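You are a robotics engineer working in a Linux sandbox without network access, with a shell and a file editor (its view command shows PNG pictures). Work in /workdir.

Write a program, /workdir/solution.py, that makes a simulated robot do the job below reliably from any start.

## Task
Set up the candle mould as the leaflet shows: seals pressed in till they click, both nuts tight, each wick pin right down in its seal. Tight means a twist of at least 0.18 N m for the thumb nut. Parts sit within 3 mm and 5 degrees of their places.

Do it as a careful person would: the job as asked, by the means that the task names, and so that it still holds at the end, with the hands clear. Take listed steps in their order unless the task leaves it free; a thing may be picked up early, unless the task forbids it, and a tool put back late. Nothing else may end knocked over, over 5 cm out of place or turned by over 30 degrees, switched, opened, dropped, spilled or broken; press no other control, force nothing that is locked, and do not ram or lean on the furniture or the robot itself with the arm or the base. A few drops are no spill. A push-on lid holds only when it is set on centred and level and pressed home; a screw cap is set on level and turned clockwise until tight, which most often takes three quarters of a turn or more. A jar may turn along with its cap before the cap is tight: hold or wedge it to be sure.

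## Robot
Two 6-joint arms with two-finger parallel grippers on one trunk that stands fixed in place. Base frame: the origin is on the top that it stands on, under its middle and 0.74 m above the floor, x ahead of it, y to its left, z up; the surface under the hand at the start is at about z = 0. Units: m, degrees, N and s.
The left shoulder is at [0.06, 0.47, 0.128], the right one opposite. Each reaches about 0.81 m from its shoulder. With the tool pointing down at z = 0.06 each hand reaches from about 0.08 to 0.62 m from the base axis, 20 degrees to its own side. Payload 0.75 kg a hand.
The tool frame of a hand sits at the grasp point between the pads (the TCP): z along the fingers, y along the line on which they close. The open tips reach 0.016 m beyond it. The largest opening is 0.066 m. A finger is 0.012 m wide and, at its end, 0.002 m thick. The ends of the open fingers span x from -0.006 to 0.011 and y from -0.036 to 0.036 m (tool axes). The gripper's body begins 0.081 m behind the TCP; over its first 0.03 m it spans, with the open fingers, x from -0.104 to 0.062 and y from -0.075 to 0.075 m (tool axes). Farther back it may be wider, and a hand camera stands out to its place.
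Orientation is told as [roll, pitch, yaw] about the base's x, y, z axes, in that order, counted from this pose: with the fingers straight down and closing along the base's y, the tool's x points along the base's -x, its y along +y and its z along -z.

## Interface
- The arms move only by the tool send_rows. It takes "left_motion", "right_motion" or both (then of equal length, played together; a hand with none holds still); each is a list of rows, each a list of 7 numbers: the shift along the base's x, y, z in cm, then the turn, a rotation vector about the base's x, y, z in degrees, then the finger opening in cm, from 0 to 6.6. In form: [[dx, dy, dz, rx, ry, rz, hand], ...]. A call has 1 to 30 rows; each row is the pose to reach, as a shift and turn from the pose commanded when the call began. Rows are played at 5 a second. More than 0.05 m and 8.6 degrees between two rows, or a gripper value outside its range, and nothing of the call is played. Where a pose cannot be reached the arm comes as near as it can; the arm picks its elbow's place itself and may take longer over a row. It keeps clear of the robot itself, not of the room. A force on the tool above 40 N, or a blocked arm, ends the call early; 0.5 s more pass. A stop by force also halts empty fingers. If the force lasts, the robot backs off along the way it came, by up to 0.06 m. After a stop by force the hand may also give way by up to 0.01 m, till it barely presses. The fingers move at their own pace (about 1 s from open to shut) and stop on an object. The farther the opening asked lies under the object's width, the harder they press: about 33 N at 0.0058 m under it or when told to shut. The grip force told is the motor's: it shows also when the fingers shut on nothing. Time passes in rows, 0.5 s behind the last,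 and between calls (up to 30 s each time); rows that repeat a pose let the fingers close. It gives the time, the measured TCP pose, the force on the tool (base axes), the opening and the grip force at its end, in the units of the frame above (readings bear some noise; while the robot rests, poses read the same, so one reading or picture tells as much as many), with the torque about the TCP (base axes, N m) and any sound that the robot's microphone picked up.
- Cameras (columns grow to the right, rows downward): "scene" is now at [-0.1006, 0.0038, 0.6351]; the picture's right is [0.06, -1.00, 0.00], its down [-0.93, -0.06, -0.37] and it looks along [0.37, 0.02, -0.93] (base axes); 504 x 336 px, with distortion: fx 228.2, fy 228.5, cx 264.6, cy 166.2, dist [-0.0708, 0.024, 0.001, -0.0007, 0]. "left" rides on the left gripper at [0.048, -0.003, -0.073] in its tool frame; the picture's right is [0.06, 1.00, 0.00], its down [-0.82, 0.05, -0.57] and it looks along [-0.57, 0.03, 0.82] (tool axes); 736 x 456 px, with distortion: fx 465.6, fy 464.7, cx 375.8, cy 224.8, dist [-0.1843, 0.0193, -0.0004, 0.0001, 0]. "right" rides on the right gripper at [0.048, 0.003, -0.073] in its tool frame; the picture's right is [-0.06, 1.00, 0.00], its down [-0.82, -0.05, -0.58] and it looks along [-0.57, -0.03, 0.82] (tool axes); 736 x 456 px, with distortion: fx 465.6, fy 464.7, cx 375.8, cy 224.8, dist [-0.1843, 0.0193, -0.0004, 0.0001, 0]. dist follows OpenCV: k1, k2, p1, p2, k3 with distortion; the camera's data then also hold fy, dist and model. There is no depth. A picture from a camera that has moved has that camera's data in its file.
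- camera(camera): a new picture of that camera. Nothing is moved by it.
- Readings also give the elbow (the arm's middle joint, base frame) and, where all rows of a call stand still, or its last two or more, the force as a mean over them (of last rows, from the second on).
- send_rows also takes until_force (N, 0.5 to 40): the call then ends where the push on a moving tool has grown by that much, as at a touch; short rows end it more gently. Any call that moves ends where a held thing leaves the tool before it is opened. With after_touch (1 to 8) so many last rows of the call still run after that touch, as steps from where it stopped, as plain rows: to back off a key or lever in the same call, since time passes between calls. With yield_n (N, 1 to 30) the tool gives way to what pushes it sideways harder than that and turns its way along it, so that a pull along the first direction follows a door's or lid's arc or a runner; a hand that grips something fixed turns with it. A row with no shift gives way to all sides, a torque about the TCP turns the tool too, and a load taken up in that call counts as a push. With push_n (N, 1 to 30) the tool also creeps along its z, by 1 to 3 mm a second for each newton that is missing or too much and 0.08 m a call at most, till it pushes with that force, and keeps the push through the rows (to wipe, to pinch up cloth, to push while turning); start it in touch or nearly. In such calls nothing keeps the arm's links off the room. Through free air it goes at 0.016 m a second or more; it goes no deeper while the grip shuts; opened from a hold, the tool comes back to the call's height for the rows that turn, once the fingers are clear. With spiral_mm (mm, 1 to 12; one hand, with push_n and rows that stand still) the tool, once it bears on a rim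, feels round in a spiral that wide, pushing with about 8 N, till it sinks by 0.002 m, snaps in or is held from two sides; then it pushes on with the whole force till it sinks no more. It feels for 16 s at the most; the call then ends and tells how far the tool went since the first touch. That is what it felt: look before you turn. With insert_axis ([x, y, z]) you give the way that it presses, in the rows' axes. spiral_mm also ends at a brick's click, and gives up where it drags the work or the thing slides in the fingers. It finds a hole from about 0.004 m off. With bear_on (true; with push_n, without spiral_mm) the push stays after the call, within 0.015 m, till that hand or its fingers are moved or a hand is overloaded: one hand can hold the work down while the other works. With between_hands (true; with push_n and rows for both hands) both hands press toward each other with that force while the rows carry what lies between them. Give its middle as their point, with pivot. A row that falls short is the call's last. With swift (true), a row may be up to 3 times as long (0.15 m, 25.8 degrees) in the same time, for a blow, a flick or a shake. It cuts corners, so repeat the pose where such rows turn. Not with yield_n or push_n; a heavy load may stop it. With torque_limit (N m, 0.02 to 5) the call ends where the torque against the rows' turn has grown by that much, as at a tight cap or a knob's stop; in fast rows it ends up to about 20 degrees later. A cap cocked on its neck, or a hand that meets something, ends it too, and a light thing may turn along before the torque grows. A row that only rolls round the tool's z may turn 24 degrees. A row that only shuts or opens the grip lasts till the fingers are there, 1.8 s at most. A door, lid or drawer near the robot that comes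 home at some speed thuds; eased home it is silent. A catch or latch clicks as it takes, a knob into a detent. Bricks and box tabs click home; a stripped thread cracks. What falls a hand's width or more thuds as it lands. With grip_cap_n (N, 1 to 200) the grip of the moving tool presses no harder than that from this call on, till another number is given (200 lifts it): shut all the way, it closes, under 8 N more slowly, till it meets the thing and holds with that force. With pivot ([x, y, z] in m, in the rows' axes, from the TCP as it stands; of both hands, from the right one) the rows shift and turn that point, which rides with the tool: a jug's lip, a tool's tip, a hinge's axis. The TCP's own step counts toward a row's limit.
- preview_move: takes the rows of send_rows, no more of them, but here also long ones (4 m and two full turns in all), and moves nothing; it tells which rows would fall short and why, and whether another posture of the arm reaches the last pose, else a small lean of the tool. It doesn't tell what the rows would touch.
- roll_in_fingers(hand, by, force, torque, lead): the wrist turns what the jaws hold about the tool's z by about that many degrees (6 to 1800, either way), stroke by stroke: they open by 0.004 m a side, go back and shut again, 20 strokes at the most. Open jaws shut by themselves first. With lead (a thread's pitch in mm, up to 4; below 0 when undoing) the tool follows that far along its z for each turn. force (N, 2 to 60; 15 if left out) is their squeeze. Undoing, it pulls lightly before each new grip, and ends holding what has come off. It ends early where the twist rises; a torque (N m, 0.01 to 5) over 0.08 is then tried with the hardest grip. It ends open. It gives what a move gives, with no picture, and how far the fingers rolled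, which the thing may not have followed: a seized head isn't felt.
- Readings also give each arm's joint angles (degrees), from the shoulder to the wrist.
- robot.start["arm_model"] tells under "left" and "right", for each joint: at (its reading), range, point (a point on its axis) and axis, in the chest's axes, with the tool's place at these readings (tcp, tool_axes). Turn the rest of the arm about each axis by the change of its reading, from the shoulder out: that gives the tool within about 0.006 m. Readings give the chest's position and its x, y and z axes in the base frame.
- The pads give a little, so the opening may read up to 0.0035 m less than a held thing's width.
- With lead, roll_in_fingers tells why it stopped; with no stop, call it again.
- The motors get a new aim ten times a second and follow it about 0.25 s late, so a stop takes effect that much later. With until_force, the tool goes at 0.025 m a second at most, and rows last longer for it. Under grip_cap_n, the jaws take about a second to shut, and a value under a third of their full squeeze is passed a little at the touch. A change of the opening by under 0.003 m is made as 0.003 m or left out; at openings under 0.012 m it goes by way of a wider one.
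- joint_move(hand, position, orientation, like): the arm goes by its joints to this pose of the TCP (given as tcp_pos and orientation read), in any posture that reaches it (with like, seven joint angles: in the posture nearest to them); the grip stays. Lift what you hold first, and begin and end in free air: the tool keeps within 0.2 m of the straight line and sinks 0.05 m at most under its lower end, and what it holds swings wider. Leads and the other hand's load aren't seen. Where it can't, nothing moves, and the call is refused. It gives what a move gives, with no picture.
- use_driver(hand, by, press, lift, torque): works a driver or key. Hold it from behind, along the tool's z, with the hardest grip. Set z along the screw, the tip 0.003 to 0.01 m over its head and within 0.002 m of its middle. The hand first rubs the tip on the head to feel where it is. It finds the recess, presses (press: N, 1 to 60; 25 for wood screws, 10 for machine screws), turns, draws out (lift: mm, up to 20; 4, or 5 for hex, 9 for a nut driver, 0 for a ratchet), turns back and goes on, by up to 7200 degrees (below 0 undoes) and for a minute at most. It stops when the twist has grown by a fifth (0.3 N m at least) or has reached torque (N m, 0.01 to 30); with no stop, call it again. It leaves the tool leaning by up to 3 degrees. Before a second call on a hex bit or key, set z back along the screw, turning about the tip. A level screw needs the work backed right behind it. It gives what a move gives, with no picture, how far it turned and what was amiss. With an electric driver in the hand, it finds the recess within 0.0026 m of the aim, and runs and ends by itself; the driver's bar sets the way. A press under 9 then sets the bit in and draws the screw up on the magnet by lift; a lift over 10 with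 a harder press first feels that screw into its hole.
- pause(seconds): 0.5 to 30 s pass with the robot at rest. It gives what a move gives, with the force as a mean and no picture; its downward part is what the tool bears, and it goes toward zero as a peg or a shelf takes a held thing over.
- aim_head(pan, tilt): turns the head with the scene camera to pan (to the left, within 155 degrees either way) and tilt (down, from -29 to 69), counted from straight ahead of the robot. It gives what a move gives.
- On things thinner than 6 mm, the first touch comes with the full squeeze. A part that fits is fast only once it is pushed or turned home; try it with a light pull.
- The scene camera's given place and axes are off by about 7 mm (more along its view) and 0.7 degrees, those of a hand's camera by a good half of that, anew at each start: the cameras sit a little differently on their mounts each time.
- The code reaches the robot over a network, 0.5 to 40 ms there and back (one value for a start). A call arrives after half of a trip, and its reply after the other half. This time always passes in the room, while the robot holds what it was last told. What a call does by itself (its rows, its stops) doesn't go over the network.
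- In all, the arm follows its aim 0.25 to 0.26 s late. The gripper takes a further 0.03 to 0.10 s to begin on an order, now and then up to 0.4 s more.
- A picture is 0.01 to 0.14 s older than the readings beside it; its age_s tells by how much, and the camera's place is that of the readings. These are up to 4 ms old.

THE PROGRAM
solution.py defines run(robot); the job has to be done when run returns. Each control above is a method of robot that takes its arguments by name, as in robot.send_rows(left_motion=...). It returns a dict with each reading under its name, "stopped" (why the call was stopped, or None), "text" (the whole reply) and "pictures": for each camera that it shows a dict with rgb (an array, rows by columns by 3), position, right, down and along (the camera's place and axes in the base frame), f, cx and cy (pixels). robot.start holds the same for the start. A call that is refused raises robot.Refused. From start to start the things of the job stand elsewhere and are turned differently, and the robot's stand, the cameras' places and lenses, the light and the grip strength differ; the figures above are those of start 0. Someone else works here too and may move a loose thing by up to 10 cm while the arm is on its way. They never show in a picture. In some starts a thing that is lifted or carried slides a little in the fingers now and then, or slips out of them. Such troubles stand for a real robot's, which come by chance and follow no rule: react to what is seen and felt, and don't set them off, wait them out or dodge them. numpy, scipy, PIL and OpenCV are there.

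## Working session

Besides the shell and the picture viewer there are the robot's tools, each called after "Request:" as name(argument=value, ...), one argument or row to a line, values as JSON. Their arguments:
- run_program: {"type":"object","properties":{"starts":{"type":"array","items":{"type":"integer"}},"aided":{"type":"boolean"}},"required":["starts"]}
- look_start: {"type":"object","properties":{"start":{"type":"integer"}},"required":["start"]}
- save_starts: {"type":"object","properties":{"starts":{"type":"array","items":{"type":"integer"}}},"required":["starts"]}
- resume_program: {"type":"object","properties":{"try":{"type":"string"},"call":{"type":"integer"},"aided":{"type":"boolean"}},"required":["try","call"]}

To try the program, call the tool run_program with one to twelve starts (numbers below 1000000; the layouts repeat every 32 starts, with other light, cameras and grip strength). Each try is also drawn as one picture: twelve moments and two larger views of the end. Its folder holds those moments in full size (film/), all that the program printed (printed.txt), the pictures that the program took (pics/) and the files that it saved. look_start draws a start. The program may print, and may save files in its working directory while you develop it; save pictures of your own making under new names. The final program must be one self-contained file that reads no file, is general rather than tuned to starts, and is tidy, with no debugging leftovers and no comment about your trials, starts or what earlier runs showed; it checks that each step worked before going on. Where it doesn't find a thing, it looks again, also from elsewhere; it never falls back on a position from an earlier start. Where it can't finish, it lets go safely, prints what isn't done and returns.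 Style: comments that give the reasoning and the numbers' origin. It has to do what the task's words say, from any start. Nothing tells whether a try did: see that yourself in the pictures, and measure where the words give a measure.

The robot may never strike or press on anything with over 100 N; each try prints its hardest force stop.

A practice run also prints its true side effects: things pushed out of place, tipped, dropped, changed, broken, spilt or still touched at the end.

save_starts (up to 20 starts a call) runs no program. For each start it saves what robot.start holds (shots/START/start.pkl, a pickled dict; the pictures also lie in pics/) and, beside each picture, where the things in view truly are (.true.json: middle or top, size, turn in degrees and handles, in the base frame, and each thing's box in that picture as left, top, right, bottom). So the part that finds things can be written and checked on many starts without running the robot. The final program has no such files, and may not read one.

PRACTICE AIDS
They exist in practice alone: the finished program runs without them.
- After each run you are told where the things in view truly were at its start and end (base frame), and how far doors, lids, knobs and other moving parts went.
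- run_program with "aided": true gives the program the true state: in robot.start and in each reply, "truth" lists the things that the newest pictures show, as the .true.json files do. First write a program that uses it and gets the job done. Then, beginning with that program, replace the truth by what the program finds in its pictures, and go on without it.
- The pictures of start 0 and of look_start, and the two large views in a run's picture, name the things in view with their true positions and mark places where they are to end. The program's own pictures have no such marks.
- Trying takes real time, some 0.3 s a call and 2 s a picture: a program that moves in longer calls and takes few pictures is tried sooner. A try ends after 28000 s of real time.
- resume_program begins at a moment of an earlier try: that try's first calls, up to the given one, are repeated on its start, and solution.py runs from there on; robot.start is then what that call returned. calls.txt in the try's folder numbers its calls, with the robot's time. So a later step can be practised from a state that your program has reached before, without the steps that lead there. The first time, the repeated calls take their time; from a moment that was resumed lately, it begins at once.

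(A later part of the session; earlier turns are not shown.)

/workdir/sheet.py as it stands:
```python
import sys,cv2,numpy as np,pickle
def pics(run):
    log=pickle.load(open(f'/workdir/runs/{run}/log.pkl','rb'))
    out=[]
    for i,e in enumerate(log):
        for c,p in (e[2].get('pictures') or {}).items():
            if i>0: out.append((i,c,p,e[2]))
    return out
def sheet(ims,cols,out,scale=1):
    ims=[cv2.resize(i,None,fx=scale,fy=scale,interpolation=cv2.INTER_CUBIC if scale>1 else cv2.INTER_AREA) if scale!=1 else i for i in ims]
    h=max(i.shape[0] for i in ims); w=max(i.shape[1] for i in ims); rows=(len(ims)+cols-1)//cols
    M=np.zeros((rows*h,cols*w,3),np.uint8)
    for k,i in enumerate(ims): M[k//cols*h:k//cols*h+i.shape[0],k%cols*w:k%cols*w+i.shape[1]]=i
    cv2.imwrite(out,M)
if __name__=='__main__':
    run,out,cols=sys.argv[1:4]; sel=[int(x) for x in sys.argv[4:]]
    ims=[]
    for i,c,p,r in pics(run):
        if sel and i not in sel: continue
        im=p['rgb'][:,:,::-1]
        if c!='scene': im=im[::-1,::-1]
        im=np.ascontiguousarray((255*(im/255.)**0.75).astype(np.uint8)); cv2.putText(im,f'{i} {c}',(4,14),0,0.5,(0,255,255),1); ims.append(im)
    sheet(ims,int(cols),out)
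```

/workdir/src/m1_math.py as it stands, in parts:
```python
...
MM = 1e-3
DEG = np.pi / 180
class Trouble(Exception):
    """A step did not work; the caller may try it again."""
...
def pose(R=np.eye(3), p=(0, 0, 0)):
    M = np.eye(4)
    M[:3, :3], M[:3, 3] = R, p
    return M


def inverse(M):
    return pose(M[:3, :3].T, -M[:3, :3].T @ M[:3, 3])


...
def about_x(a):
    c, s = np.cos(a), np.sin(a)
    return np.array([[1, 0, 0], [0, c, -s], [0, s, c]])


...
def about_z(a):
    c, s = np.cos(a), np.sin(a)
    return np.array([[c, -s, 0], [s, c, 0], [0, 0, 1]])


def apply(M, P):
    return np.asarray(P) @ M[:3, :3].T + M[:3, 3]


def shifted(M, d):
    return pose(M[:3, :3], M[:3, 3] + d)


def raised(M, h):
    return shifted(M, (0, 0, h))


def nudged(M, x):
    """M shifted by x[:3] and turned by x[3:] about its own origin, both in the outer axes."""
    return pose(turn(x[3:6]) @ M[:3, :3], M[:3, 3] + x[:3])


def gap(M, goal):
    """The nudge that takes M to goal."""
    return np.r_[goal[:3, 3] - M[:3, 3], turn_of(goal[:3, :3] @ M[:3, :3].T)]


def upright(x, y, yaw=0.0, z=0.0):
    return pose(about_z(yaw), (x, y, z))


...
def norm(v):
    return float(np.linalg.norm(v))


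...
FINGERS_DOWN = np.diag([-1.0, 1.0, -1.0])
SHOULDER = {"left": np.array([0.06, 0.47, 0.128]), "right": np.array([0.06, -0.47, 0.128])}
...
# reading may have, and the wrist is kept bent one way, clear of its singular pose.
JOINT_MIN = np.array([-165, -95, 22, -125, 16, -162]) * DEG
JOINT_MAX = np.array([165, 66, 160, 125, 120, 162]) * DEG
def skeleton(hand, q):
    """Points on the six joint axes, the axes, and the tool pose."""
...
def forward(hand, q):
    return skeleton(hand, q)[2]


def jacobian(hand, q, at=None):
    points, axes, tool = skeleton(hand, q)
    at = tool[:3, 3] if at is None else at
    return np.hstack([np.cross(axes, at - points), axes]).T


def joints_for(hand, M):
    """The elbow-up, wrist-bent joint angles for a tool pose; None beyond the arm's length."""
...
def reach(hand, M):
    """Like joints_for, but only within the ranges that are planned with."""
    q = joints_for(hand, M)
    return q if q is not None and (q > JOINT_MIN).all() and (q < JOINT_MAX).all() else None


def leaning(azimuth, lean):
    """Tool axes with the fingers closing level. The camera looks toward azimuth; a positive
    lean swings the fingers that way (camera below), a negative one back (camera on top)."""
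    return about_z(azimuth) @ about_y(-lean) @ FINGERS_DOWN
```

View /workdir/v/a.png

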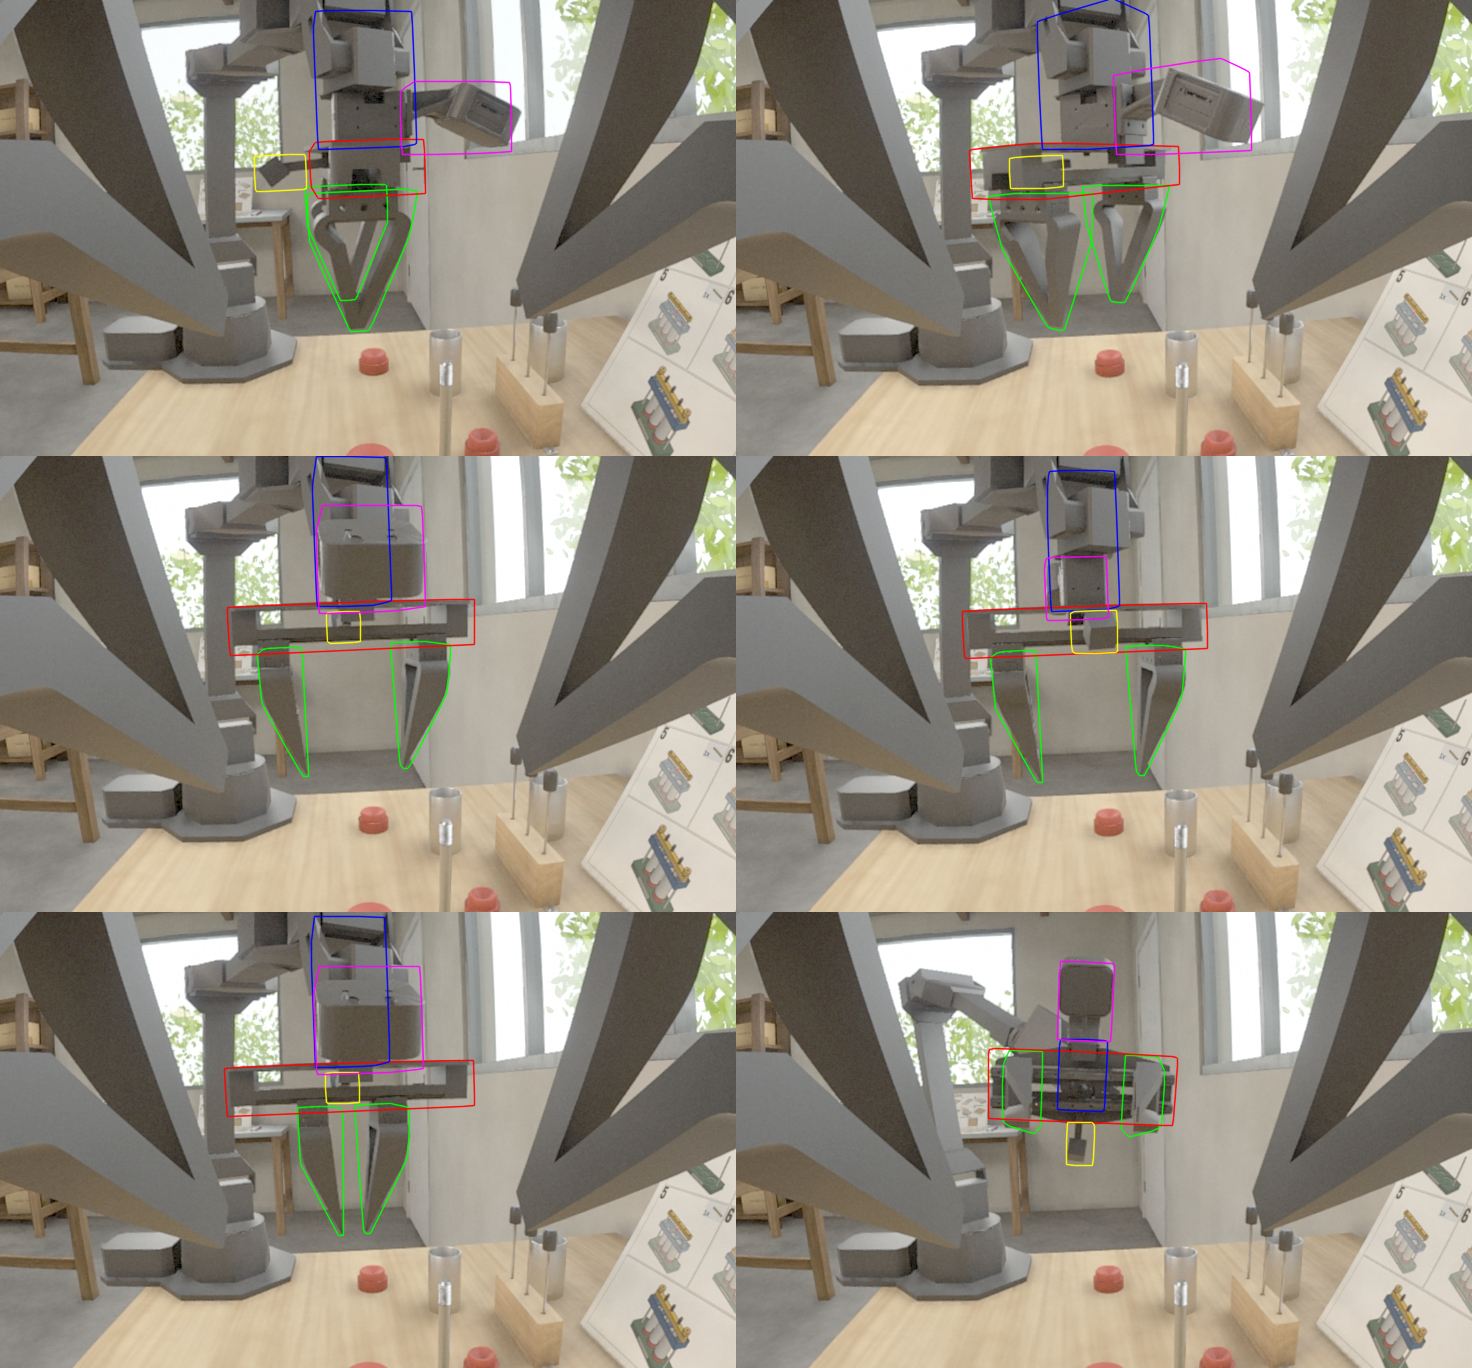

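```bash
cd /workdir/src
cat > m2_shapes.py <<'E'
# ---------------------------------------------------------------------------
# The kit. Sizes were measured in close-up pictures. A part's frame has its origin
# in the middle of its underside, z up, and x from the small mould to the large one.
# ---------------------------------------------------------------------------

SIZES = ("small", "medium", "large")
SOCKET_X = np.array([-56, -7, 50]) * MM
TUBE_R = np.array([16, 20, 24]) * MM
POST_X, POST_R, POST_TOP = 98 * MM, 4 * MM, 152 * MM
BASE_TOP = 16.5 * MM
FLANGE = 14 * MM
# Height of each part's underside in the finished mould.
SEAT_Z = {"seal": 12.5 * MM, "tube": 26.5 * MM, "pan": 101.5 * MM, "bridge": 123.5 * MM,
          "nut": 139.5 * MM, "pin": 25 * MM}


class Cylinder:
    def __init__(self, r, z0, z1, x=0.0):
        self.r, self.z0, self.z1, self.x = r, z0, z1, x

    def ring(self, r, z, n):
        a = np.arange(n) * 2 * np.pi / n
        return np.c_[self.x + r * np.cos(a), r * np.sin(a), np.full(n, z)]

    def corners(self):
        return np.vstack([self.ring(self.r, z, 12) for z in (self.z0, self.z1)])

    def balls(self, step):
        """Rows of x, y, z, radius that cover the surface; a rod is a string of beads."""
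        if self.r < 5 * MM:
            z = np.arange(self.z1 - self.r / 2, self.z0, -4 * MM)
            return np.c_[np.full(len(z), self.x), 0 * z, z, np.full(len(z), self.r)]
        rings = [(self.r, z) for z in np.arange(self.z1, self.z0, -step)]
        rings += [(r, self.z1) for r in np.arange(self.r - step, 0, -step)]
        P = np.vstack([self.ring(r, z, int(2 * np.pi * r / step) + 3) for r, z in rings])
        return np.c_[P, np.zeros(len(P))]

    def hides(self, P, eye, grow):
        """Which sight lines from the points P to the eye pass through the solid."""
        d, o = eye - P + 1e-12, P[:, :2] - (self.x, 0)
        a, b = (d[:, :2] ** 2).sum(1), (o * d[:, :2]).sum(1)
        disc = b * b - a * ((o * o).sum(1) - (self.r + grow) ** 2)
        root = np.sqrt(np.maximum(disc, 0))
        ta, tb = (self.z0 - grow - P[:, 2]) / d[:, 2], (self.z1 + grow - P[:, 2]) / d[:, 2]
        enter = np.maximum(np.maximum((-b - root) / a, np.minimum(ta, tb)), 0)
        leave = np.minimum(np.minimum((-b + root) / a, np.maximum(ta, tb)), 1)
        return (disc > 0) & (leave > enter)


class Box:
    def __init__(self, x, y, z):
        """Each argument is a range in millimetres."""
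        self.lo, self.hi = np.array([x, y, z], float).T * MM

    def corners(self):
        return np.array(list(itertools.product(*zip(self.lo, self.hi))))

    def balls(self, step):
        axes = [np.linspace(a, b, int((b - a) / step) + 2) for a, b in zip(self.lo, self.hi)]
        P = np.array(list(itertools.product(*axes)))
        P = P[((P[:, :2] == self.lo[:2]).any(1) | (P == self.hi).any(1))]
        return np.c_[P, np.zeros(len(P))]

    def hides(self, P, eye, grow):
        d = eye - P + 1e-12
        ta, tb = (self.lo - grow - P) / d, (self.hi + grow - P) / d
        return np.minimum(np.maximum(ta, tb).min(1), 1) > np.maximum(np.minimum(ta, tb).max(1), 0)


def solids_of(kind, r):
    if kind == "seal":
        return [Cylinder(r + 1 * MM, 0, FLANGE), Cylinder(r - 2.3 * MM, FLANGE, 27 * MM)]
    if kind == "tube":
        return [Cylinder(r, 0, 75 * MM)]
    if kind == "base":
        return [Box((-115, 115), (-40, 40), (0, BASE_TOP / MM))] + [
            Cylinder(POST_R, BASE_TOP, POST_TOP, s * POST_X) for s in (-1, 1)]
    return {"pan": [Box((-111, 111), (-29, 29), (0, 22))],
            "bridge": [Box((-111, 111), (-9, 9), (0, 16))],
            "nut": [Cylinder(14 * MM, 0, 16 * MM)],
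            "pin": [Cylinder(1.5 * MM, 0, 111 * MM), Cylinder(7 * MM, 111 * MM, 133 * MM)],
            "block": [Box((-68, 68), (-15, 15), (0, 38))],
            # The leaflet is a leaning board; its frame lies in the middle of its lower edge.
            "leaflet": [Box((-212, 212), (0, 6), (0, 320))]}[kind]


def planes_of(points):
    return np.unique(np.round(ConvexHull(points).equations, 6), axis=0)


class Part:
    def __init__(self, kind, size=None, at=None):
        self.kind, self.size, self.pose = kind, size, at
        self.r = TUBE_R[size] if kind in ("seal", "tube") else None
        self.name = f"{SIZES[size]} {kind}" if self.r else kind
        self.round = kind in ("seal", "tube", "nut", "pin")
        self.solids = solids_of(kind, self.r)
        self.balls = np.vstack([s.balls((16 if kind == "leaflet" else 7) * MM) for s in self.solids])
        self.corners = np.vstack([s.corners() for s in self.solids])
        self.height = self.corners[:, 2].max()
        self.placed = False

    def middle(self):
        return apply(self.pose, (0, 0, self.height / 2))


# ---------------------------------------------------------------------------
# Clearance
# ---------------------------------------------------------------------------

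# The gripper as convex pieces in the tool frame, drawn round it in pictures that the other
# hand took. A finger is given for the +y side, with y counted from its pad.
FINGER = MM * np.array([(x, y, z) for xs, ys, z in [((-4, 9), (0, 3), 18), ((-6, 10), (6,), 11),
                                                     ((-29, 29), (3,), -40), ((-20, 20), (26,), -36),
                                                     ((-29, 29), (4, 26), -68)] for x in xs for y in ys])
GRIPPER_BODY = [Box((-28, 22), (-75, 75), (-96, -68)).corners(),       # rail
                Box((-40, 22), (-25, 25), (-190, -96)).corners(),      # motors
                Box((22, 62), (-11, 11), (-92, -70)).corners(),        # hand camera
                Box((-104, -40), (-23, 23), (-137, -90)).corners()]    # bracket opposite
OPEN = 66 * MM


class Body:
    """What rides on the wrist: the gripper at some opening and perhaps a held part."""
    cache = {}

    def __init__(self, opening, held=None, grasp=None):
        key = round(opening / MM)
        if key not in self.cache:
            finger = FINGER + (0, key * MM / 2, 0)
            pieces = [finger, finger * (1, -1, 1)] + GRIPPER_BODY
            self.cache[key] = pieces, [planes_of(p) for p in pieces]
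        pieces, planes = self.cache[key]
        if held is not None:
            load = [apply(inverse(grasp), s.corners()) for s in held.solids]
            pieces, planes = pieces + load, planes + [planes_of(p) for p in load]
        self.corners, self.planes = np.vstack(pieces), np.vstack(planes)
        self.starts = np.cumsum([0] + [len(p) for p in planes[:-1]])


class Room:
    """The table and everything on it, as a cloud of small balls."""

    def __init__(self, parts, extra=()):
        clouds = [np.c_[apply(p.pose, p.balls[:, :3]), p.balls[:, 3]] for p in parts]
        # The robot's own camera pole and arm bases. The controller refuses poses near them,
        # so they are drawn generously.
        z = np.arange(0, 0.7, 0.015)
        clouds.append(np.c_[-0.02 - 0.1 * z, 0 * z, z, np.where(z < 0.03, 0.06, 0.045)])
        for shoulder in SHOULDER.values():
            foot = Cylinder(0.11, 0, 0.025).balls(0.015)
            clouds += [foot + (*shoulder[:2], 0, 0.005), [(*shoulder[:2], 0.06, 0.075)]]
        self.balls = np.vstack(clouds + list(extra))

    def clearance(self, hand, q, body, floor=0.0):
        """Smallest gap between the arm and the room, up to 5 cm. The table counts as lying
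        `floor` lower, for grips where the fingertips are meant to come near it."""
        points, _, tool = skeleton(hand, q)
        least = min(0.05, apply(tool, body.corners)[:, 2].min() + floor)
        local = (self.balls[:, :3] - tool[:3, 3]) @ tool[:3, :3]
        near = (np.abs(local) < (0.19, 0.19, 0.25)).all(1)
        if near.any():
            d = local[near] @ body.planes[:, :3].T + body.planes[:, 3]
            d = np.maximum.reduceat(d, body.starts, axis=1).min(1) - self.balls[near, 3]
            least = min(least, d.min())
        # The forearm, as a capsule of 4 cm from elbow to wrist.
        elbow, along = points[2], points[4] - points[2]
        rel = self.balls[:, :3] - elbow
        rel = rel - np.clip(rel @ along / (along @ along), 0, 1)[:, None] * along
        return min(least, (np.sqrt((rel * rel).sum(1)) - self.balls[:, 3]).min() - 0.04)
E
cd ../dev; cat > lib.py <<'E'
import glob,sys,json,pickle
sys.path.insert(0,'/workdir')
for f in sorted(glob.glob('/workdir/src/m*.py')): exec(compile(open(f).read(),f,'exec'))
np.set_printoptions(linewidth=200,suppress=True,precision=2)
from sheet import sheet
E
cat > feas.py <<'E'
from lib import *
import time
def seat(base,kind,i):
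    x=SOCKET_X[i] if kind in('seal','tube','pin') else (i*2-1)*POST_X if kind=='nut' else 0
    return base.pose@upright(x,0,0,SEAT_Z[kind])
PINCH=np.array([2.5,0,10])*MM
def grasp(z,lean,az=0,x=0):
    R=leaning(az,lean); return pose(R,np.array([x,0,z])-R@PINCH)
for bx,by in[(.305,-.03),(.305,.07),(.205,-.03),(.205,.07)]:
    base=Part('base',at=upright(bx,by,-90*DEG)); leaf=Part('leaflet',at=pose(about_z(-90*DEG)@about_x(-35*DEG),(bx+.18,by,0))); parts=[base,leaf]
    print('base',bx,by)
    for kind,n,z,w,leans in[('seal',3,23,None,range(-50,41,10)),('tube',3,62,None,range(-50,41,10)),('pan',1,11,58,range(-40,41,10)),('bridge',1,8,18,range(-40,41,10)),('nut',2,8,28,[0]),('pin',3,122,14,range(-80,41,10))]:
        for i in range(n):
            p=Part(kind,i); S=seat(base,kind,i); room=Room(parts); wd=w*MM if w else 2*p.r-(4.6*MM if kind=='seal' else 0); body=Body(min(OPEN,wd+8*MM)); out=''
            up={'seal':20,'tube':25,'pan':60,'bridge':40,'nut':25,'pin':125}[kind]*MM
            for hand in('left','right'):
                row=[]
                for lean in leans:
                    best=-9
                    for az in (range(0,360,5) if p.round else (0,180)):
                        M=S@grasp(z*MM,lean*DEG,az*DEG); q=reach(hand,M)
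                        if q is None or reach(hand,raised(M,up)) is None: continue
                        best=max(best,room.clearance(hand,q,body,.02)/MM)
                    row.append(' .' if best<0 else '%2d'%best)
                out+=' | '+' '.join(row)
            print('  %-6s %d'%(kind,i),out); p.pose=S; parts.append(p)
E
time python3 feas.py
```

```text
base 0.305 -0.03
  seal   0  |  8  7  8  8  9  5  2  8  8  7 |  8  7  8  8  9  5  2  8  8  8
  seal   1  |  8  8  7  8  9 11  9  8  7  7 |  8  8  7  8  9 11  9  8  7  7
  seal   2  |  4  5  7  8  9  .  5  6  8  7 |  4  5  7  8  9  9  5  6  8  7
  tube   0  | 14 17 21 25 20 14 19 25 22 17 | 19 21 23 25 20 14 19 25 26 24
  tube   1  |  5  5  6  7 15 20 15  8  6  5 |  5  5 15 17 18 20 21 20 19 12
  tube   2  |  .  .  4  8 18  . 20 18 14  7 |  2  0  4  8 18 14 20 18 14  2
  pan    0  |  4 13 12 12  . 12 13  2  . |  4 12 12 12 12 12 12  2  .
  bridge 0  |  .  .  .  0  .  0  .  .  . |  .  .  .  0  0  0  .  .  .
  nut    0  |  8 |  .
  nut    1  |  . |  8
  pin    0  |  .  .  .  .  0  2  1  1  .  1  1  2  2 |  .  .  .  0  0  1  1  .  .  .  1  1  1
  pin    1  |  .  .  1  2  2  1  1  .  .  .  1  1  2 |  .  .  .  2  2  1  1  1  .  1  1  1  2
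  pin    2  |  .  .  .  .  0  1  .  .  .  .  .  1  1 |  .  .  .  .  1  2  1  1  2  1  1  2  2
base 0.305 0.07
  seal   0  |  8  7  8  8  9  5  2  8  8  8 |  8  7  8  8  .  .  .  7  8  8
  seal   1  |  8  8  7  8  9 11  9  8  7  7 |  8  8  7  8  9  .  9  8  7  7
  seal   2  |  4  5  7  8  9  8  5  6  8  7 |  4  3  3  8  9  9  5  6  5  3
  tube   0  | 19 21 23 25 20 14 19 25 26 24 | 19 21 23 19  .  .  .  . 26 24
  tube   1  |  5  5 15 17 18 20 21 20 19 12 |  5  5 15 17 17  . 21 20 19 12
  tube   2  |  .  .  4  8 18 14 20 18 14  7 |  2  0  .  1  8 14 12  1  .  0
  pan    0  |  4 13 12 12 12 12 13  2  . |  4 12 12  .  .  . 12  2  .
  bridge 0  |  .  .  .  0  0  0  .  .  . |  .  .  .  .  .  .  .  .  .
  nut    0  |  8 |  .
  nut    1  |  . |  8
  pin    0  |  .  .  .  .  0  2  1  1  2  1  1  2  2 |  .  .  .  0  0  .  .  .  .  .  .  .  1
  pin    1  |  .  .  1  2  2  1  1  1  2  1  1  1  2 |  .  .  .  2  2  1  .  .  .  .  .  1  2
  pin    2  |  .  .  .  .  0  1  1  1  .  1  1  1  1 |  .  .  .  .  1  2  1  .  .  .  1  2  2
base 0.205 -0.03
  seal   0  |  8  7  8  8  9  5  2  8  8  7 |  8  7  8  8  9  5  2  8  8  8
  seal   1  |  8  8  7  8  9 11  9  8  7  7 |  8  8  7  8  9 11  9  8  7  7
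  seal   2  |  1  5  7  8  9  8  5  6  8  7 |  4  5  7  8  9  9  5  6  7  7
  tube   0  | 14 18 23 25 20 14 15 25 25 19 | 19 21 23 25 20 14 19 25 26 24
  tube   1  |  5  5  6 17 18 20 20 20 12  5 |  5  5 15 17 18 20 21 20 19 12
  tube   2  |  .  .  4  8 16 14 20 18 14  7 |  2  0  4  8 18 14 20 15 10  4
  pan    0  |  4 13 12  . 12 12 13  2  . |  4 12 12 12 12 12 12  2  .
  bridge 0  |  .  .  .  .  0  0  .  .  . |  .  .  .  0  0  0  .  .  .
  nut    0  |  8 |  .
  nut    1  |  . |  8
  pin    0  |  .  .  .  .  0  2  1  1  2  1  1  2  2 |  .  .  .  0  0  1  1  1  .  1  1  1  1
  pin    1  |  .  .  1  2  2  1  1  1  .  1  1  1  2 |  .  .  .  2  2  1  1  1  2  1  1  1  2
  pin    2  |  .  .  .  .  0  1  .  .  .  .  .  1  1 |  .  .  .  .  1  2  1  1  2  1  1  2  2
base 0.205 0.07
  seal   0  |  8  7  8  8  9  5  2  8  8  7 |  8  7  8  8  9  .  2  8  8  8
  seal   1  |  8  8  7  8  9 11  9  8  7  7 |  8  8  7  8  9 11  9  8  7  7
  seal   2  |  4  5  7  8  9  8  5  6  8  7 |  4  3  6  8  9  8  5  6  7  3
  tube   0  | 19 21 23 25 20 14 19 25 26 23 | 19 21 23 25  .  .  . 25 26 24
  tube   1  |  4  5 15 17 18 20 21 20 19 12 |  5  5 15 17 18 19 21 20 19 12
  tube   2  |  .  .  4  8 18 14 20 18 14  7 |  2  0  .  6 18 14 19 12  .  0
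  pan    0  |  4 13 12 12 12 12 13  2  . |  4 12 12  .  . 12 12  2  .
  bridge 0  |  .  .  .  0  0  0  .  .  . |  .  .  .  .  .  0  .  .  .
  nut    0  |  8 |  .
  nut    1  |  8 |  8
  pin    0  |  .  .  .  .  0  2  1  1  2  1  1  2  2 |  .  .  .  0  0  .  .  .  .  .  .  .  1
  pin    1  |  .  .  1  2  2  1  1  1  2  1  1  1  2 |  .  .  .  2  2  1  1  .  .  .  0  1  2
  pin    2  |  .  .  .  .  0  1  1  1  2  1  1  1  1 |  .  .  .  .  1  2  1  1  .  1  1  2  2
real	1m39.937s
user	2m12.644s
sys	0m0.783s
```

```bash
cd /workdir/src
sed -i 's/JOINT_MIN = np.array(\[-165, -95, 22,/JOINT_MIN = np.array([-165, -95, 33,/' m1_math.py
python3 - <<'E'
s=open('m2_shapes.py').read()
a=s.index('# The gripper as convex pieces')
s=s[:a]+'''# The gripper as convex pieces in the tool frame, drawn round it in pictures that the other
# hand took. A finger is given for the +y side, with y counted from its pad.
def finger_piece(*levels):
    return MM * np.array([(x, y, z) for xs, ys, z in levels for x in xs for y in ys], float)


FINGER_TIP = finger_piece(((-4, 9), (0, 3), 18), ((-6, 10), (6,), 11), ((-15, 16), (0, 13), -6))
FINGER = finger_piece(((-15, 16), (0, 13), -6), ((-29, 29), (3,), -40), ((-20, 20), (26,), -36),
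                      ((-29, 29), (4, 26), -68))
GRIPPER_BODY = [Box((-28, 22), (-75, 75), (-96, -68)).corners(),       # rail
                Box((-40, 22), (-25, 25), (-190, -96)).corners(),      # motors
                Box((22, 62), (-11, 11), (-92, -70)).corners(),        # hand camera
                Box((-104, -40), (-23, 23), (-137, -90)).corners()]    # bracket opposite
OPEN = 66 * MM
AMPLE = 40 * MM


class Body:
    """What rides on the wrist: the gripper at some opening and perhaps a held part.
    The fingertips, which are meant to come close to things, count as `slack` farther off."""
    cache = {}

    def __init__(self, opening, held=None, grasp=None, slack=0.0):
        key = round(opening / MM)
        if key not in self.cache:
            pieces = [(piece + (0, key * MM / 2, 0)) * (1, side, 1)
                      for piece in (FINGER_TIP, FINGER) for side in (1, -1)] + GRIPPER_BODY
            self.cache[key] = pieces, [planes_of(p) for p in pieces]
        pieces, planes = self.cache[key]
        if held is not None:
            load = [apply(inverse(grasp), s.corners()) for s in held.solids]
            pieces, planes = pieces + load, planes + [planes_of(p) for p in load]
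        self.corners, self.planes = np.vstack(pieces), np.vstack(planes).astype(np.float32)
        self.starts = np.cumsum([0] + [len(p) for p in planes[:-1]])
        self.planes[:self.starts[2], 3] += slack
        self.corner_slack = slack * (np.arange(len(self.corners)) < 2 * len(FINGER_TIP))
        self.lo, self.hi = self.corners.min(0) - AMPLE, self.corners.max(0) + AMPLE


class Room:
    """The table and everything on it, as a cloud of small balls."""

    def __init__(self, parts, extra=()):
        clouds = [np.c_[apply(p.pose, p.balls[:, :3]), p.balls[:, 3]] for p in parts]
        # The robot's own camera pole and arm bases. The controller refuses poses near them,
        # so they are drawn generously.
        z = np.arange(0, 0.7, 0.015)
        clouds.append(np.c_[-0.02 - 0.1 * z, 0 * z, z, np.where(z < 0.03, 0.06, 0.045)])
        for shoulder in SHOULDER.values():
            foot = Cylinder(0.11, 0, 0.025).balls(0.015)
            clouds += [foot + (*shoulder[:2], 0, 0.005), [(*shoulder[:2], 0.06, 0.075)]]
        balls = np.vstack(clouds + list(extra))
        self.centres, self.radii = balls[:, :3].T.astype(np.float32), balls[:, 3].astype(np.float32)
        self.tall = balls[balls[:, 2] + balls[:, 3] > 0.07][::2]

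    def clearance(self, hand, q, body):
        """Smallest gap between the arm and the room, counted up to AMPLE."""
        points, _, tool = skeleton(hand, q)
        least = min(AMPLE, (apply(tool, body.corners)[:, 2] + body.corner_slack).min())
        back = inverse(tool).astype(np.float32)
        local = back[:3, :3] @ self.centres + back[:3, 3:]
        near = ((local + self.radii > body.lo[:, None]) & (local - self.radii < body.hi[:, None])).all(0)
        if near.any():
            d = body.planes[:, :3] @ local[:, near] + body.planes[:, 3:]
            d = np.min([piece.max(0) for piece in np.split(d, body.starts[1:])], axis=0)
            least = min(least, (d - self.radii[near]).min())
        # The forearm, as a capsule of 4 cm from elbow to wrist.
        elbow, along = points[2], points[4] - points[2]
        rel = self.tall[:, :3] - elbow
        rel -= np.clip(rel @ along / (along @ along), 0, 1)[:, None] * along
        return float(min(least, (np.sqrt((rel * rel).sum(1)) - self.tall[:, 3]).min() - 0.04))

    def passable(self, hand, a, b, body, margin):
        """Whether the straight way in joint space keeps the margin. Each step is no longer
        than the gap just found allows."""
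        sweep = np.abs(b - a) @ (0.7, 0.7, 0.55, 0.3, 0.3, 0.14) + 1e-9
        s = 0.0
        while s < 1:
            free = self.clearance(hand, a + s * (b - a), body)
            if free < margin:
                return False
            s += max(free - margin / 2, 3 * MM) / sweep
        return True

    def route(self, hand, start, goal, body, margin=18 * MM):
        """Joint waypoints from start to goal: the shortest way over a small road map of poses
        above and behind both ends. Ends that are themselves tight are left and entered with
        a margin to match."""
        nodes = [start, goal]
        for q in (start, goal):
            M = forward(hand, q)
            inward = SHOULDER[hand] - M[:3, 3]
            inward = np.r_[inward[:2], 0] / norm(inward[:2])
            for up, back in itertools.product((0.03, 0.07, 0.13, 0.2), (0, 0.05, 0.12)):
                for way in (inward, np.array([-1.0, 0, 0]))[:2 if back else 1]:
                    nodes.append(reach(hand, shifted(M, way * back + (0, 0, up))))
            for roll in (q[5], (start[5] + goal[5]) / 2):
                nodes.append(np.r_[q[0], np.array([-20, 90, 0, 100]) * DEG, roll])
        nodes = [q for q in nodes if q is not None]
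        free = [self.clearance(hand, q, body) for q in nodes]
        places = [forward(hand, q)[:3, 3] for q in nodes]
        queue, reached = [(0.0, 0.0, [0])], set()
        length = lambda i, j: norm(places[i] - places[j]) + 0.05 * np.abs(nodes[i] - nodes[j]).max()
        while queue:
            _, cost, path = heapq.heappop(queue)
            j = path[-1]
            if j in reached:
                continue
            if len(path) > 1:
                i = path[-2]
                need = min(margin, min(free[i], free[j]) - 2 * MM)
                if need < margin - 2 * MM and length(i, j) > 0.15:
                    continue
                if not self.passable(hand, nodes[i], nodes[j], body, need):
                    continue
            if j == 1:
                return [nodes[k] for k in path]
            reached.add(j)
            for k in range(1, len(nodes)):
                if k not in reached and (k == 1 or free[k] > margin):
                    step = cost + length(j, k) + 0.02
                    heapq.heappush(queue, (step + length(k, 1), step, path + [k]))
        return None
'''
open('m2_shapes.py','w').write(s)
E
cat > m3_arm.py <<'E'
# ---------------------------------------------------------------------------
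# Moving an arm
# ---------------------------------------------------------------------------

# Joint stiffness in N m per radian.
STIFFNESS = np.array([43, 265, 227, 10, 37, 10.4])


def dead_band(hand, q):
    """How far a joint's aim has to lie from the joint before it moves down (row 0) or up
    (row 1). Friction and the arm's weight make this band; it was measured in slow steps."""
    return np.array([[-0.3, -1.6, -1.0, -0.2, -0.2, -0.2], [0.3, -0.1, 0.0, 0.2, 0.35, 0.2]]) * DEG


class Arm:
    """All poses and joint angles here are true ones: readings plus the offsets found by
    calibration. Only `aim`, the pose last commanded, is in the controller's terms."""

    def __init__(self, link, hand):
        self.link, self.hand = link, hand
        self.offset = np.zeros(6)
        self.learnt = np.zeros((2, 6))
        self.opening = OPEN
        self.aim = None

    def read(self, name):
        return self.link.latest[f"{self.hand}_{name}"]

    def q_read(self):
        R = Rotation.from_euler("xyz", self.read("orientation"), degrees=True).as_matrix()
        return joints_for(self.hand, pose(R @ FINGERS_DOWN, self.read("tcp_pos")))

    def q(self):
        return self.q_read() + self.offset

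    def tool(self):
        return forward(self.hand, self.q())

    def band(self, q):
        return dead_band(self.hand, q) + self.learnt

    def take_charge(self, q=None):
        """Rows count from the commanded pose, which no reading tells. A joint move sets it."""
        q = self.q() if q is None else q
        aim = q - self.offset + self.band(q).mean(0)
        M = forward(self.hand, aim)
        angles = Rotation.from_matrix(M[:3, :3] @ FINGERS_DOWN).as_euler("xyz", degrees=True)
        self.link.call("joint_move", hand=self.hand, position=M[:3, 3].tolist(),
                       orientation=angles.tolist())
        self.aim = aim

    def play(self, aims, **options):
        """Sends joint aims as rows. Returns False if the robot did not get through them."""
        if self.aim is None:
            # The last call was cut short, which leaves the command about where the arm is.
            start = self.q_read()
        else:
            start = self.aim
        for k in range(0, len(aims), 30):
            origin = forward(self.hand, start)
            steps = [gap(origin, forward(self.hand, a)) for a in aims[k:k + 30]]
            rows = [[*(s[:3] * 100).tolist(), *(s[3:] / DEG).tolist(), self.opening * 100] for s in steps]
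            reply = self.link.call("send_rows", **{f"{self.hand}_motion": rows}, **options)
            if reply["stopped"] or any("out of reach" in key for key in reply):
                self.aim = None
                return False
            start = aims[k:k + 30][-1]
        if self.aim is not None:
            self.aim = start
        return True

    def lag(self):
        return self.band(self.q()).mean(0) if self.aim is None else self.aim - self.q_read()

    def follow(self, path, push=None, hold=1, **options):
        """Goes through the joint angles in path, one a row. Each joint's aim leads it by the
        edge of its dead band. push holds a joint torque for each row, made by aiming beyond."""
        before = here = self.q()
        low, high = self.band(here)
        lag = np.clip(self.lag(), low, high)
        heading, aims = np.zeros(6), []
        for k, q in enumerate(path):
            moving = np.abs(q - here) > 0.03 * DEG
            heading = np.where(moving, np.sign(q - here), heading)
            here = np.where(moving, q, here)
            spring = 0 if push is None else push[k] / STIFFNESS
            side = np.where(np.abs(spring) > 0.05 * DEG, np.sign(spring), heading)
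            low, high = self.band(q)
            aims.append(q - self.offset + spring + np.where(side > 0, high, np.where(side < 0, low, lag)))
        done = self.play(aims + aims[-1:] * hold, **options)
        self.link.note("follow", self.hand, before, np.array(path), heading, self.q(), self.lag(), self.learnt.copy(), push is None)  # DEV
        return done, heading * (np.abs(self.q() - before) > 0.02 * DEG)

    def move(self, path):
        """follow in free air, where what is left of the lag tells the dead band's edge."""
        done, heading = self.follow(path)
        if not done:
            raise Trouble(f"the {self.hand} arm was stopped")
        miss = self.lag() - self.band(self.q())
        for row, way in enumerate((-1, 1)):
            self.learnt[row] += 0.4 * np.clip(miss[row], -DEG, DEG) * (heading == way)

    def spaced(self, corners, pace):
        """Rows along a polyline in joint space, easing in and out at each corner. At pace 1
        a row is 4 cm or 7 degrees, just within the limits of send_rows."""
        path = []
        for a, b in zip(corners, corners[1:]):
            s = np.linspace(0, 1, 25)
            poses = [forward(self.hand, a + t * (b - a)) for t in s]
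            steps = [gap(m, n) for m, n in zip(poses, poses[1:])]
            cost = np.cumsum([0] + [max(norm(d[:3]) / 0.04, norm(d[3:]) / (7 * DEG), 1e-9) for d in steps])
            n = int(np.ceil(cost[-1] / pace)) + 1
            rate = np.minimum(np.minimum(np.arange(n) + 1, n - np.arange(n)) / 2, 1)
            path += [a + t * (b - a) for t in np.interp(np.cumsum(rate) / rate.sum() * cost[-1], cost, s)]
        return path

    def travel(self, corners, pace=1.0):
        if self.aim is None:
            self.take_charge()
        self.move(self.spaced(corners, pace))

    def line(self, goal, step, start=None):
        """Joint angles along the straight way to a tool pose, `step` metres apart."""
        start = self.tool() if start is None else start
        d = gap(start, goal)
        n = int(max(norm(d[:3]) / step, norm(d[3:]) / (5 * DEG))) + 1
        path = [joints_for(self.hand, nudged(start, d * k / n)) for k in range(1, n + 1)]
        if any(q is None for q in path):
            raise Trouble(f"out of the {self.hand} arm's reach")
        return path

    def glide(self, goal, step=10 * MM):
        self.move(self.line(goal, step))

    def settle(self, goal, spot=(0, 0, 0), within=0.5 * MM, tries=8):
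        """Brings a spot, given in the tool frame, to where it is at the goal pose. Height and
        turn matter less, so the last millimetre is left to the joints that have little
        friction. Returns the level miss that remains."""
        for k in range(tries + 1):
            q, now = self.q(), self.tool()
            at = apply(now, spot)
            miss = np.r_[apply(goal, spot) - at, gap(now, goal)[3:]]
            level = norm(miss[:2])
            if k == tries or (level < within and abs(miss[2]) < 2.5 * within and norm(miss[3:]) < 1200 * within * DEG):
                self.link.note("settle", self.hand, k, miss)  # DEV
                return level
            weight = np.array([1, 1, 0.5, 0.04, 0.04, 0.04])
            J = jacobian(self.hand, q, at) * weight[:, None]
            dislike = np.diag(np.array([0.02, 0.08, 0.04, 0.02, 0.005, 0.005]) ** 2) * (norm(miss[:3]) < 3 * MM)
            self.move([q + np.linalg.solve(J.T @ J + dislike + 1e-8 * np.eye(6), J.T @ (miss * weight))])

    def set_fingers(self, opening, **options):
        self.opening = float(np.clip(opening, 0, OPEN))
        aim = self.q_read() if self.aim is None else self.aim
        self.play([aim] * 2, **options)


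class Link:
    """The robot, with the newest readings kept at hand."""

    def __init__(self, robot):
        self.robot, self.latest, self.sounds = robot, robot.start, []
        self.note = getattr(robot, "note", lambda *a: None)  # DEV

    def call(self, name, **arguments):
        try:
            reply = getattr(self.robot, name)(**arguments)
        except self.robot.Refused as refusal:
            raise Trouble(f"{name} was refused: {refusal}") from refusal
        if "left_tcp_pos" in reply:
            self.latest = reply
        return reply
E
cd ..; cat > dev/devtail.py <<'E'

# ---- development wrapper ----
import pickle, time, traceback, os
np.set_printoptions(linewidth=200,suppress=True,precision=2)
class Rec:
    def __init__(s,r): s.r=r; s.start=r.start; s.Refused=r.Refused; s.log=[('start',{},r.start,None)]; s.notes=[]; s.n=0
    def note(s,*a): s.notes.append((len(s.log)-1,)+a)
    def __getattr__(s,name):
        f=getattr(s.r,name)
        def g(**k):
            s.n+=1
            try: r=f(**k)
            except s.Refused as e: s.log.append((name,k,{'refused':str(e)},None)); print('REFUSED',name,e); raise
            s.log.append((name,k,r,None))
            odd={a:b for a,b in r.items() if not a.startswith(('left_','right_','chest','head')) and a not in('time','text','pictures','truth','taken') and 'joints allow' not in a and b is not None}
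            if odd and name!='preview_move': print('  [%d] %s'%(len(s.log)-1,name),odd)
            return r
        return g
def run(robot):
    rec=Rec(robot); t=time.time()
    try: main(rec)
    except Exception: traceback.print_exc(file=__import__('sys').stdout)
    finally:
        pickle.dump(rec.log,open('log.pkl','wb')); pickle.dump(rec.notes,open('notes.pkl','wb')); print('real %.0f cpu %.0f calls %d'%(time.time()-t,time.process_time(),len(rec.log)))
E
cat > build.py <<'E'
import sys,glob,re
src='\n\n'.join(open(f).read() for f in sorted(glob.glob('/workdir/src/m*.py')))
if sys.argv[1]=='final':
    src='\n'.join(l for l in src.split('\n') if not l.endswith('# DEV'))
else:
    src='import os\nos.environ["OPENBLAS_NUM_THREADS"]="1"\n'+src+'\nmain=globals().get("run")\n'+open('/workdir/dev/devtail.py').read()+''.join(open('/workdir/dev/'+f).read() for f in sys.argv[2:])
open('/workdir/solution.py','w').write(src); compile(src,'solution.py','exec'); print(len(src.split('\n')),'lines')
E
cat > dev/x1.py <<'E'
def main(robot):
    link=Link(robot); rng=np.random.default_rng(1)
    arms={h:Arm(link,h) for h in SHOULDER}
    for h,a in arms.items():
        a.take_charge(reach(h,pose(leaning(0,0),(0.3,SHOULDER[h][1],0.32))))
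    link.call('aim_head',pan=0,tilt=58); link.call('camera',camera='scene')
    for h,a in arms.items():
        s=np.sign(SHOULDER[h][1]); n=0
        while n<9:
            M=pose(leaning(rng.uniform(-180,180)*DEG,rng.uniform(-45,35)*DEG),(rng.uniform(.15,.36),s*rng.uniform(-.05,.4),rng.uniform(.24,.27)))
            q=reach(h,M)
            if q is None or reach(h,raised(M,-.04)) is None: continue
            n+=1
            a.travel([a.q(),q]); e0=gap(a.tool(),M)
            t=link.latest['time']; a.settle(M); e1=gap(a.tool(),M); t=link.latest['time']-t
            a.glide(raised(M,-.02),4*MM); e2=gap(a.tool(),raised(M,-.02))
            a.glide(raised(M,-.04),4*MM); e3=gap(a.tool(),raised(M,-.04))
            link.call('pause',seconds=3); e4=gap(a.tool(),raised(M,-.04))
            print(h[0],(q/DEG).round(0),e0[:3]/MM,'%.1fs'%t,e1[:3]/MM,e2[:3]/MM,e3[:3]/MM,e4[:3]/MM)
        a.travel([a.q(),reach(h,pose(leaning(0,0),(0.3,SHOULDER[h][1],0.32)))])
E
python3 build.py dev x1.py
```

```text
622 lines
```

Request:
run_program(
  starts=[3,40],
)

```text
start 3: the program ran to its end; ended at 7 s after 5 calls; force stops 0; side effects: none; picture: runs/009_start3/film.png
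truly, at the start (base frame, m): small mould tube middle [0.186, -0.037, 0.038], turned 42.0 degrees; medium mould tube middle [0.362, 0.322, 0.038], turned -71.0 degrees; large mould tube middle [0.504, 0.338, 0.038], turned -180.0 degrees; pouring pan middle [0.093, -0.201, 0.011], turned -63.0 degrees; wick bridge middle [0.332, -0.279, 0.008], turned -75.0 degrees; wick pin middle [0.436, 0.284, 0.072], turned -90.0 degrees; wick pin middle [0.436, 0.24, 0.072], turned -90.0 degrees; wick pin middle [0.436, 0.194, 0.072], turned -90.0 degrees; small seal middle [0.366, 0.173, 0.014], turned -88.0 degrees; medium seal middle [0.278, 0.397, 0.014], turned 4.0 degrees; large seal middle [0.257, 0.154, 0.014], turned 137.0 degrees; thumb nut middle [0.432, -0.175, 0.008], turned 72.0 degrees; thumb nut middle [0.407, -0.365, 0.008], turned -162.0 degrees; mould base middle [0.305, -0.03, 0.076], turned -90.0 degrees; mould leaflet middle [0.604, 0.032, 0.133], turned -89.0 degrees
truly, at the end (base frame, m): small mould tube middle [0.186, -0.037, 0.038], turned 42.0 degrees; medium mould tube middle [0.362, 0.322, 0.038], turned -71.0 degrees; large mould tube middle [0.504, 0.338, 0.038], turned -180.0 degrees; pouring pan middle [0.093, -0.201, 0.011], turned -63.0 degrees; wick bridge middle [0.332, -0.279, 0.008], turned -75.0 degrees; wick pin middle [0.436, 0.284, 0.072], turned -90.0 degrees; wick pin middle [0.436, 0.24, 0.072], turned -90.0 degrees; wick pin middle [0.436, 0.194, 0.072], turned -90.0 degrees; small seal middle [0.366, 0.173, 0.014], turned -88.0 degrees; medium seal middle [0.278, 0.397, 0.014], turned 4.0 degrees; large seal middle [0.257, 0.154, 0.014], turned 137.0 degrees; thumb nut middle [0.432, -0.175, 0.008], turned 72.0 degrees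; thumb nut middle [0.407, -0.365, 0.008], turned -162.0 degrees; grooved post middle [0.255, -0.561, 0.055], turned 90.0 degrees; grooved post middle [0.255, -0.607, 0.055], turned 90.0 degrees; amber pane middle [0.385, -0.56, 0.044], turned 0.0 degrees
  [5] send_rows {'left hand out of reach, approached as far as the arm can': "row 8 (row 8: the arm would meet the robot's body; short by 0.006 m and 3.0 degrees)"}
Traceback (most recent call last):
  File "solution.py", line 598, in run
    try: main(rec)
         ~~~~^^^^^
  File "solution.py", line 615, in main
    a.travel([a.q(),q]); e0=gap(a.tool(),M)
    ~~~~~~~~^^^^^^^^^^^
  File "solution.py", line 523, in travel
    self.move(self.spaced(corners, pace))
    ~~~~~~~~~^^^^^^^^^^^^^^^^^^^^^^^^^^^^
  File "solution.py", line 501, in move
    raise Trouble(f"the {self.hand} arm was stopped")
<run_path>.Trouble: the left arm was stopped
real 8 cpu 1 calls 6

start 40: the program ran to its end; ended at 7 s after 5 calls; force stops 0; side effects: none; picture: runs/009_start40/film.png
truly, at the start (base frame, m): small mould tube middle [0.478, -0.013, 0.038], turned -168.0 degrees; medium mould tube middle [0.275, 0.401, 0.038], turned 38.0 degrees; large mould tube middle [0.54, 0.3, 0.038], turned -135.0 degrees; pouring pan middle [0.084, -0.168, 0.011], turned -133.0 degrees; wick bridge middle [0.24, -0.321, 0.008], turned -90.0 degrees; wick pin middle [0.436, 0.284, 0.072], turned -90.0 degrees; wick pin middle [0.436, 0.24, 0.072], turned -90.0 degrees; wick pin middle [0.436, 0.194, 0.072], turned -90.0 degrees; small seal middle [0.27, 0.255, 0.014], turned 31.0 degrees; medium seal middle [0.342, 0.202, 0.014], turned 54.0 degrees; large seal middle [0.409, 0.095, 0.014], turned 46.0 degrees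; thumb nut middle [0.422, -0.11, 0.008], turned -93.0 degrees; thumb nut middle [0.363, -0.215, 0.008], turned 51.0 degrees; mould base middle [0.305, -0.03, 0.076], turned -90.0 degrees; mould leaflet middle [0.628, -0.087, 0.133], turned -89.0 degrees
truly, at the end (base frame, m): small mould tube middle [0.478, -0.013, 0.038], turned -168.0 degrees; medium mould tube middle [0.275, 0.401, 0.038], turned 38.0 degrees; large mould tube middle [0.54, 0.3, 0.038], turned -135.0 degrees; pouring pan middle [0.084, -0.168, 0.011], turned -133.0 degrees; wick bridge middle [0.24, -0.321, 0.008], turned -90.0 degrees; wick pin middle [0.436, 0.284, 0.072], turned -90.0 degrees; wick pin middle [0.436, 0.24, 0.072], turned -90.0 degrees; wick pin middle [0.436, 0.194, 0.072], turned -90.0 degrees; small seal middle [0.27, 0.255, 0.014], turned 31.0 degrees; medium seal middle [0.342, 0.202, 0.014], turned 54.0 degrees; large seal middle [0.409, 0.095, 0.014], turned 46.0 degrees; thumb nut middle [0.422, -0.11, 0.008], turned -93.0 degrees; thumb nut middle [0.363, -0.215, 0.008], turned 51.0 degrees; grooved post middle [0.255, -0.561, 0.055], turned 90.0 degrees; grooved post middle [0.255, -0.607, 0.055], turned 90.0 degrees; amber pane middle [0.385, -0.56, 0.044], turned 0.0 degrees
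  [5] send_rows {'left hand out of reach, approached as far as the arm can': "row 8 (row 8: the arm would meet the robot's body; short by 0.006 m and 3.0 degrees)"}
Traceback (most recent call last):
  File "solution.py", line 598, in run
    try: main(rec)
         ~~~~^^^^^
  File "solution.py", line 615, in main
    a.travel([a.q(),q]); e0=gap(a.tool(),M)
    ~~~~~~~~^^^^^^^^^^^
  File "solution.py", line 523, in travel
    self.move(self.spaced(corners, pace))
    ~~~~~~~~~^^^^^^^^^^^^^^^^^^^^^^^^^^^^
  File "solution.py", line 501, in move
    raise Trouble(f"the {self.hand} arm was stopped")
<run_path>.Trouble: the left arm was stopped
real 8 cpu 1 calls 6
```

```bash
cd /workdir; cat > dev/x2.py <<'E'
def main(robot):
    link=Link(robot); rng=np.random.default_rng(int(abs(robot.start['left_tcp_pos'][0])*1e4))
    arms={h:Arm(link,h) for h in SHOULDER}; out=[]
    for h,a in arms.items():
        a.take_charge(reach(h,pose(leaning(0,0),(0.3,SHOULDER[h][1],0.32))))
    for h,a in arms.items():
        s=np.sign(SHOULDER[h][1]); n=0; O=forward(h,a.aim)
        while n<450:
            k=rng.random()
            if k<.55: r,t=rng.uniform(.03,.24),rng.uniform(-100,100)*DEG; p=(r*np.cos(t),r*np.sin(t),rng.uniform(.02,.3))
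            else: r,t=rng.uniform(.08,.27),rng.uniform(-125,40)*DEG; p=(.06+r*np.cos(t),s*(.47+r*np.sin(t)),rng.uniform(.02,.2))
            M=pose(leaning(rng.uniform(-180,180)*DEG,rng.uniform(-45,35)*DEG),p)
            q=reach(h,M)
            if q is None: continue
            n+=1
            mid=np.r_[np.clip(q[0]+s*.4,-2,2),a.aim[1:5],q[5]]
            qs=[a.aim+(mid-a.aim)*t for t in(.33,.67,1)]+[mid+(q-mid)*t for t in(.33,.67,1)]
            rows=[[*(g[:3]*100).tolist(),*(g[3:]/DEG).tolist(),6.6] for g in(gap(O,forward(h,x)) for x in qs)]
            try: r=link.call('preview_move',**{h+'_motion':rows})
            except Trouble as e: continue
            out.append((h,q,r['text']))
    pickle.dump(out,open('probe.pkl','wb')); print(out[0][2]); print(out[1][2])
E
python3 build.py dev x2.py
```

```text
624 lines
```

Request:
run_program(
  starts=[3],
)

```text
start 3: the program ran to its end; ended at 19 s after 902 calls; force stops 0; side effects: none; picture: runs/010_start3/film.png
truly, at the start (base frame, m): small mould tube middle [0.186, -0.037, 0.038], turned 42.0 degrees; medium mould tube middle [0.362, 0.322, 0.038], turned -71.0 degrees; large mould tube middle [0.504, 0.338, 0.038], turned -180.0 degrees; pouring pan middle [0.093, -0.201, 0.011], turned -63.0 degrees; wick bridge middle [0.332, -0.279, 0.008], turned -75.0 degrees; wick pin middle [0.436, 0.284, 0.072], turned -90.0 degrees; wick pin middle [0.436, 0.24, 0.072], turned -90.0 degrees; wick pin middle [0.436, 0.194, 0.072], turned -90.0 degrees; small seal middle [0.366, 0.173, 0.014], turned -88.0 degrees; medium seal middle [0.278, 0.397, 0.014], turned 4.0 degrees; large seal middle [0.257, 0.154, 0.014], turned 137.0 degrees; thumb nut middle [0.432, -0.175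, 0.008], turned 72.0 degrees; thumb nut middle [0.407, -0.365, 0.008], turned -162.0 degrees; mould base middle [0.305, -0.03, 0.076], turned -90.0 degrees; mould leaflet middle [0.604, 0.032, 0.133], turned -89.0 degrees
truly, at the end (base frame, m): small mould tube middle [0.186, -0.037, 0.038], turned 42.0 degrees; medium mould tube middle [0.362, 0.322, 0.038], turned -71.0 degrees; large mould tube middle [0.504, 0.338, 0.038], turned -180.0 degrees; pouring pan middle [0.093, -0.201, 0.011], turned -63.0 degrees; wick bridge middle [0.332, -0.279, 0.008], turned -75.0 degrees; wick pin middle [0.436, 0.284, 0.072], turned -90.0 degrees; wick pin middle [0.436, 0.24, 0.072], turned -90.0 degrees; wick pin middle [0.436, 0.194, 0.072], turned -90.0 degrees; small seal middle [0.366, 0.173, 0.014], turned -88.0 degrees; medium seal middle [0.278, 0.397, 0.014], turned 4.0 degrees; large seal middle [0.257, 0.154, 0.014], turned 137.0 degrees; thumb nut middle [0.432, -0.175, 0.008], turned 72.0 degrees; thumb nut middle [0.407, -0.365, 0.008], turned -162.0 degrees; grooved post middle [0.255, -0.561, 0.055], turned 90.0 degrees; grooved post middle [0.255, -0.607, 0.055], turned 90.0 degrees; amber pane middle [0.385, -0.56, 0.044], turned 0.0 degrees
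left hand would fall short: row 5, 6 (row 5: the arm would meet the robot's body; short by 0.074 m and 6.0 degrees; no clear posture reaches the last pose from here)
left hand would fall short: row 3 (row 3: the arm would meet the robot's body; short by 0.006 m and 2.0 degrees; another posture of the arm reaches the last pose)
real 468 cpu 5 calls 903
```

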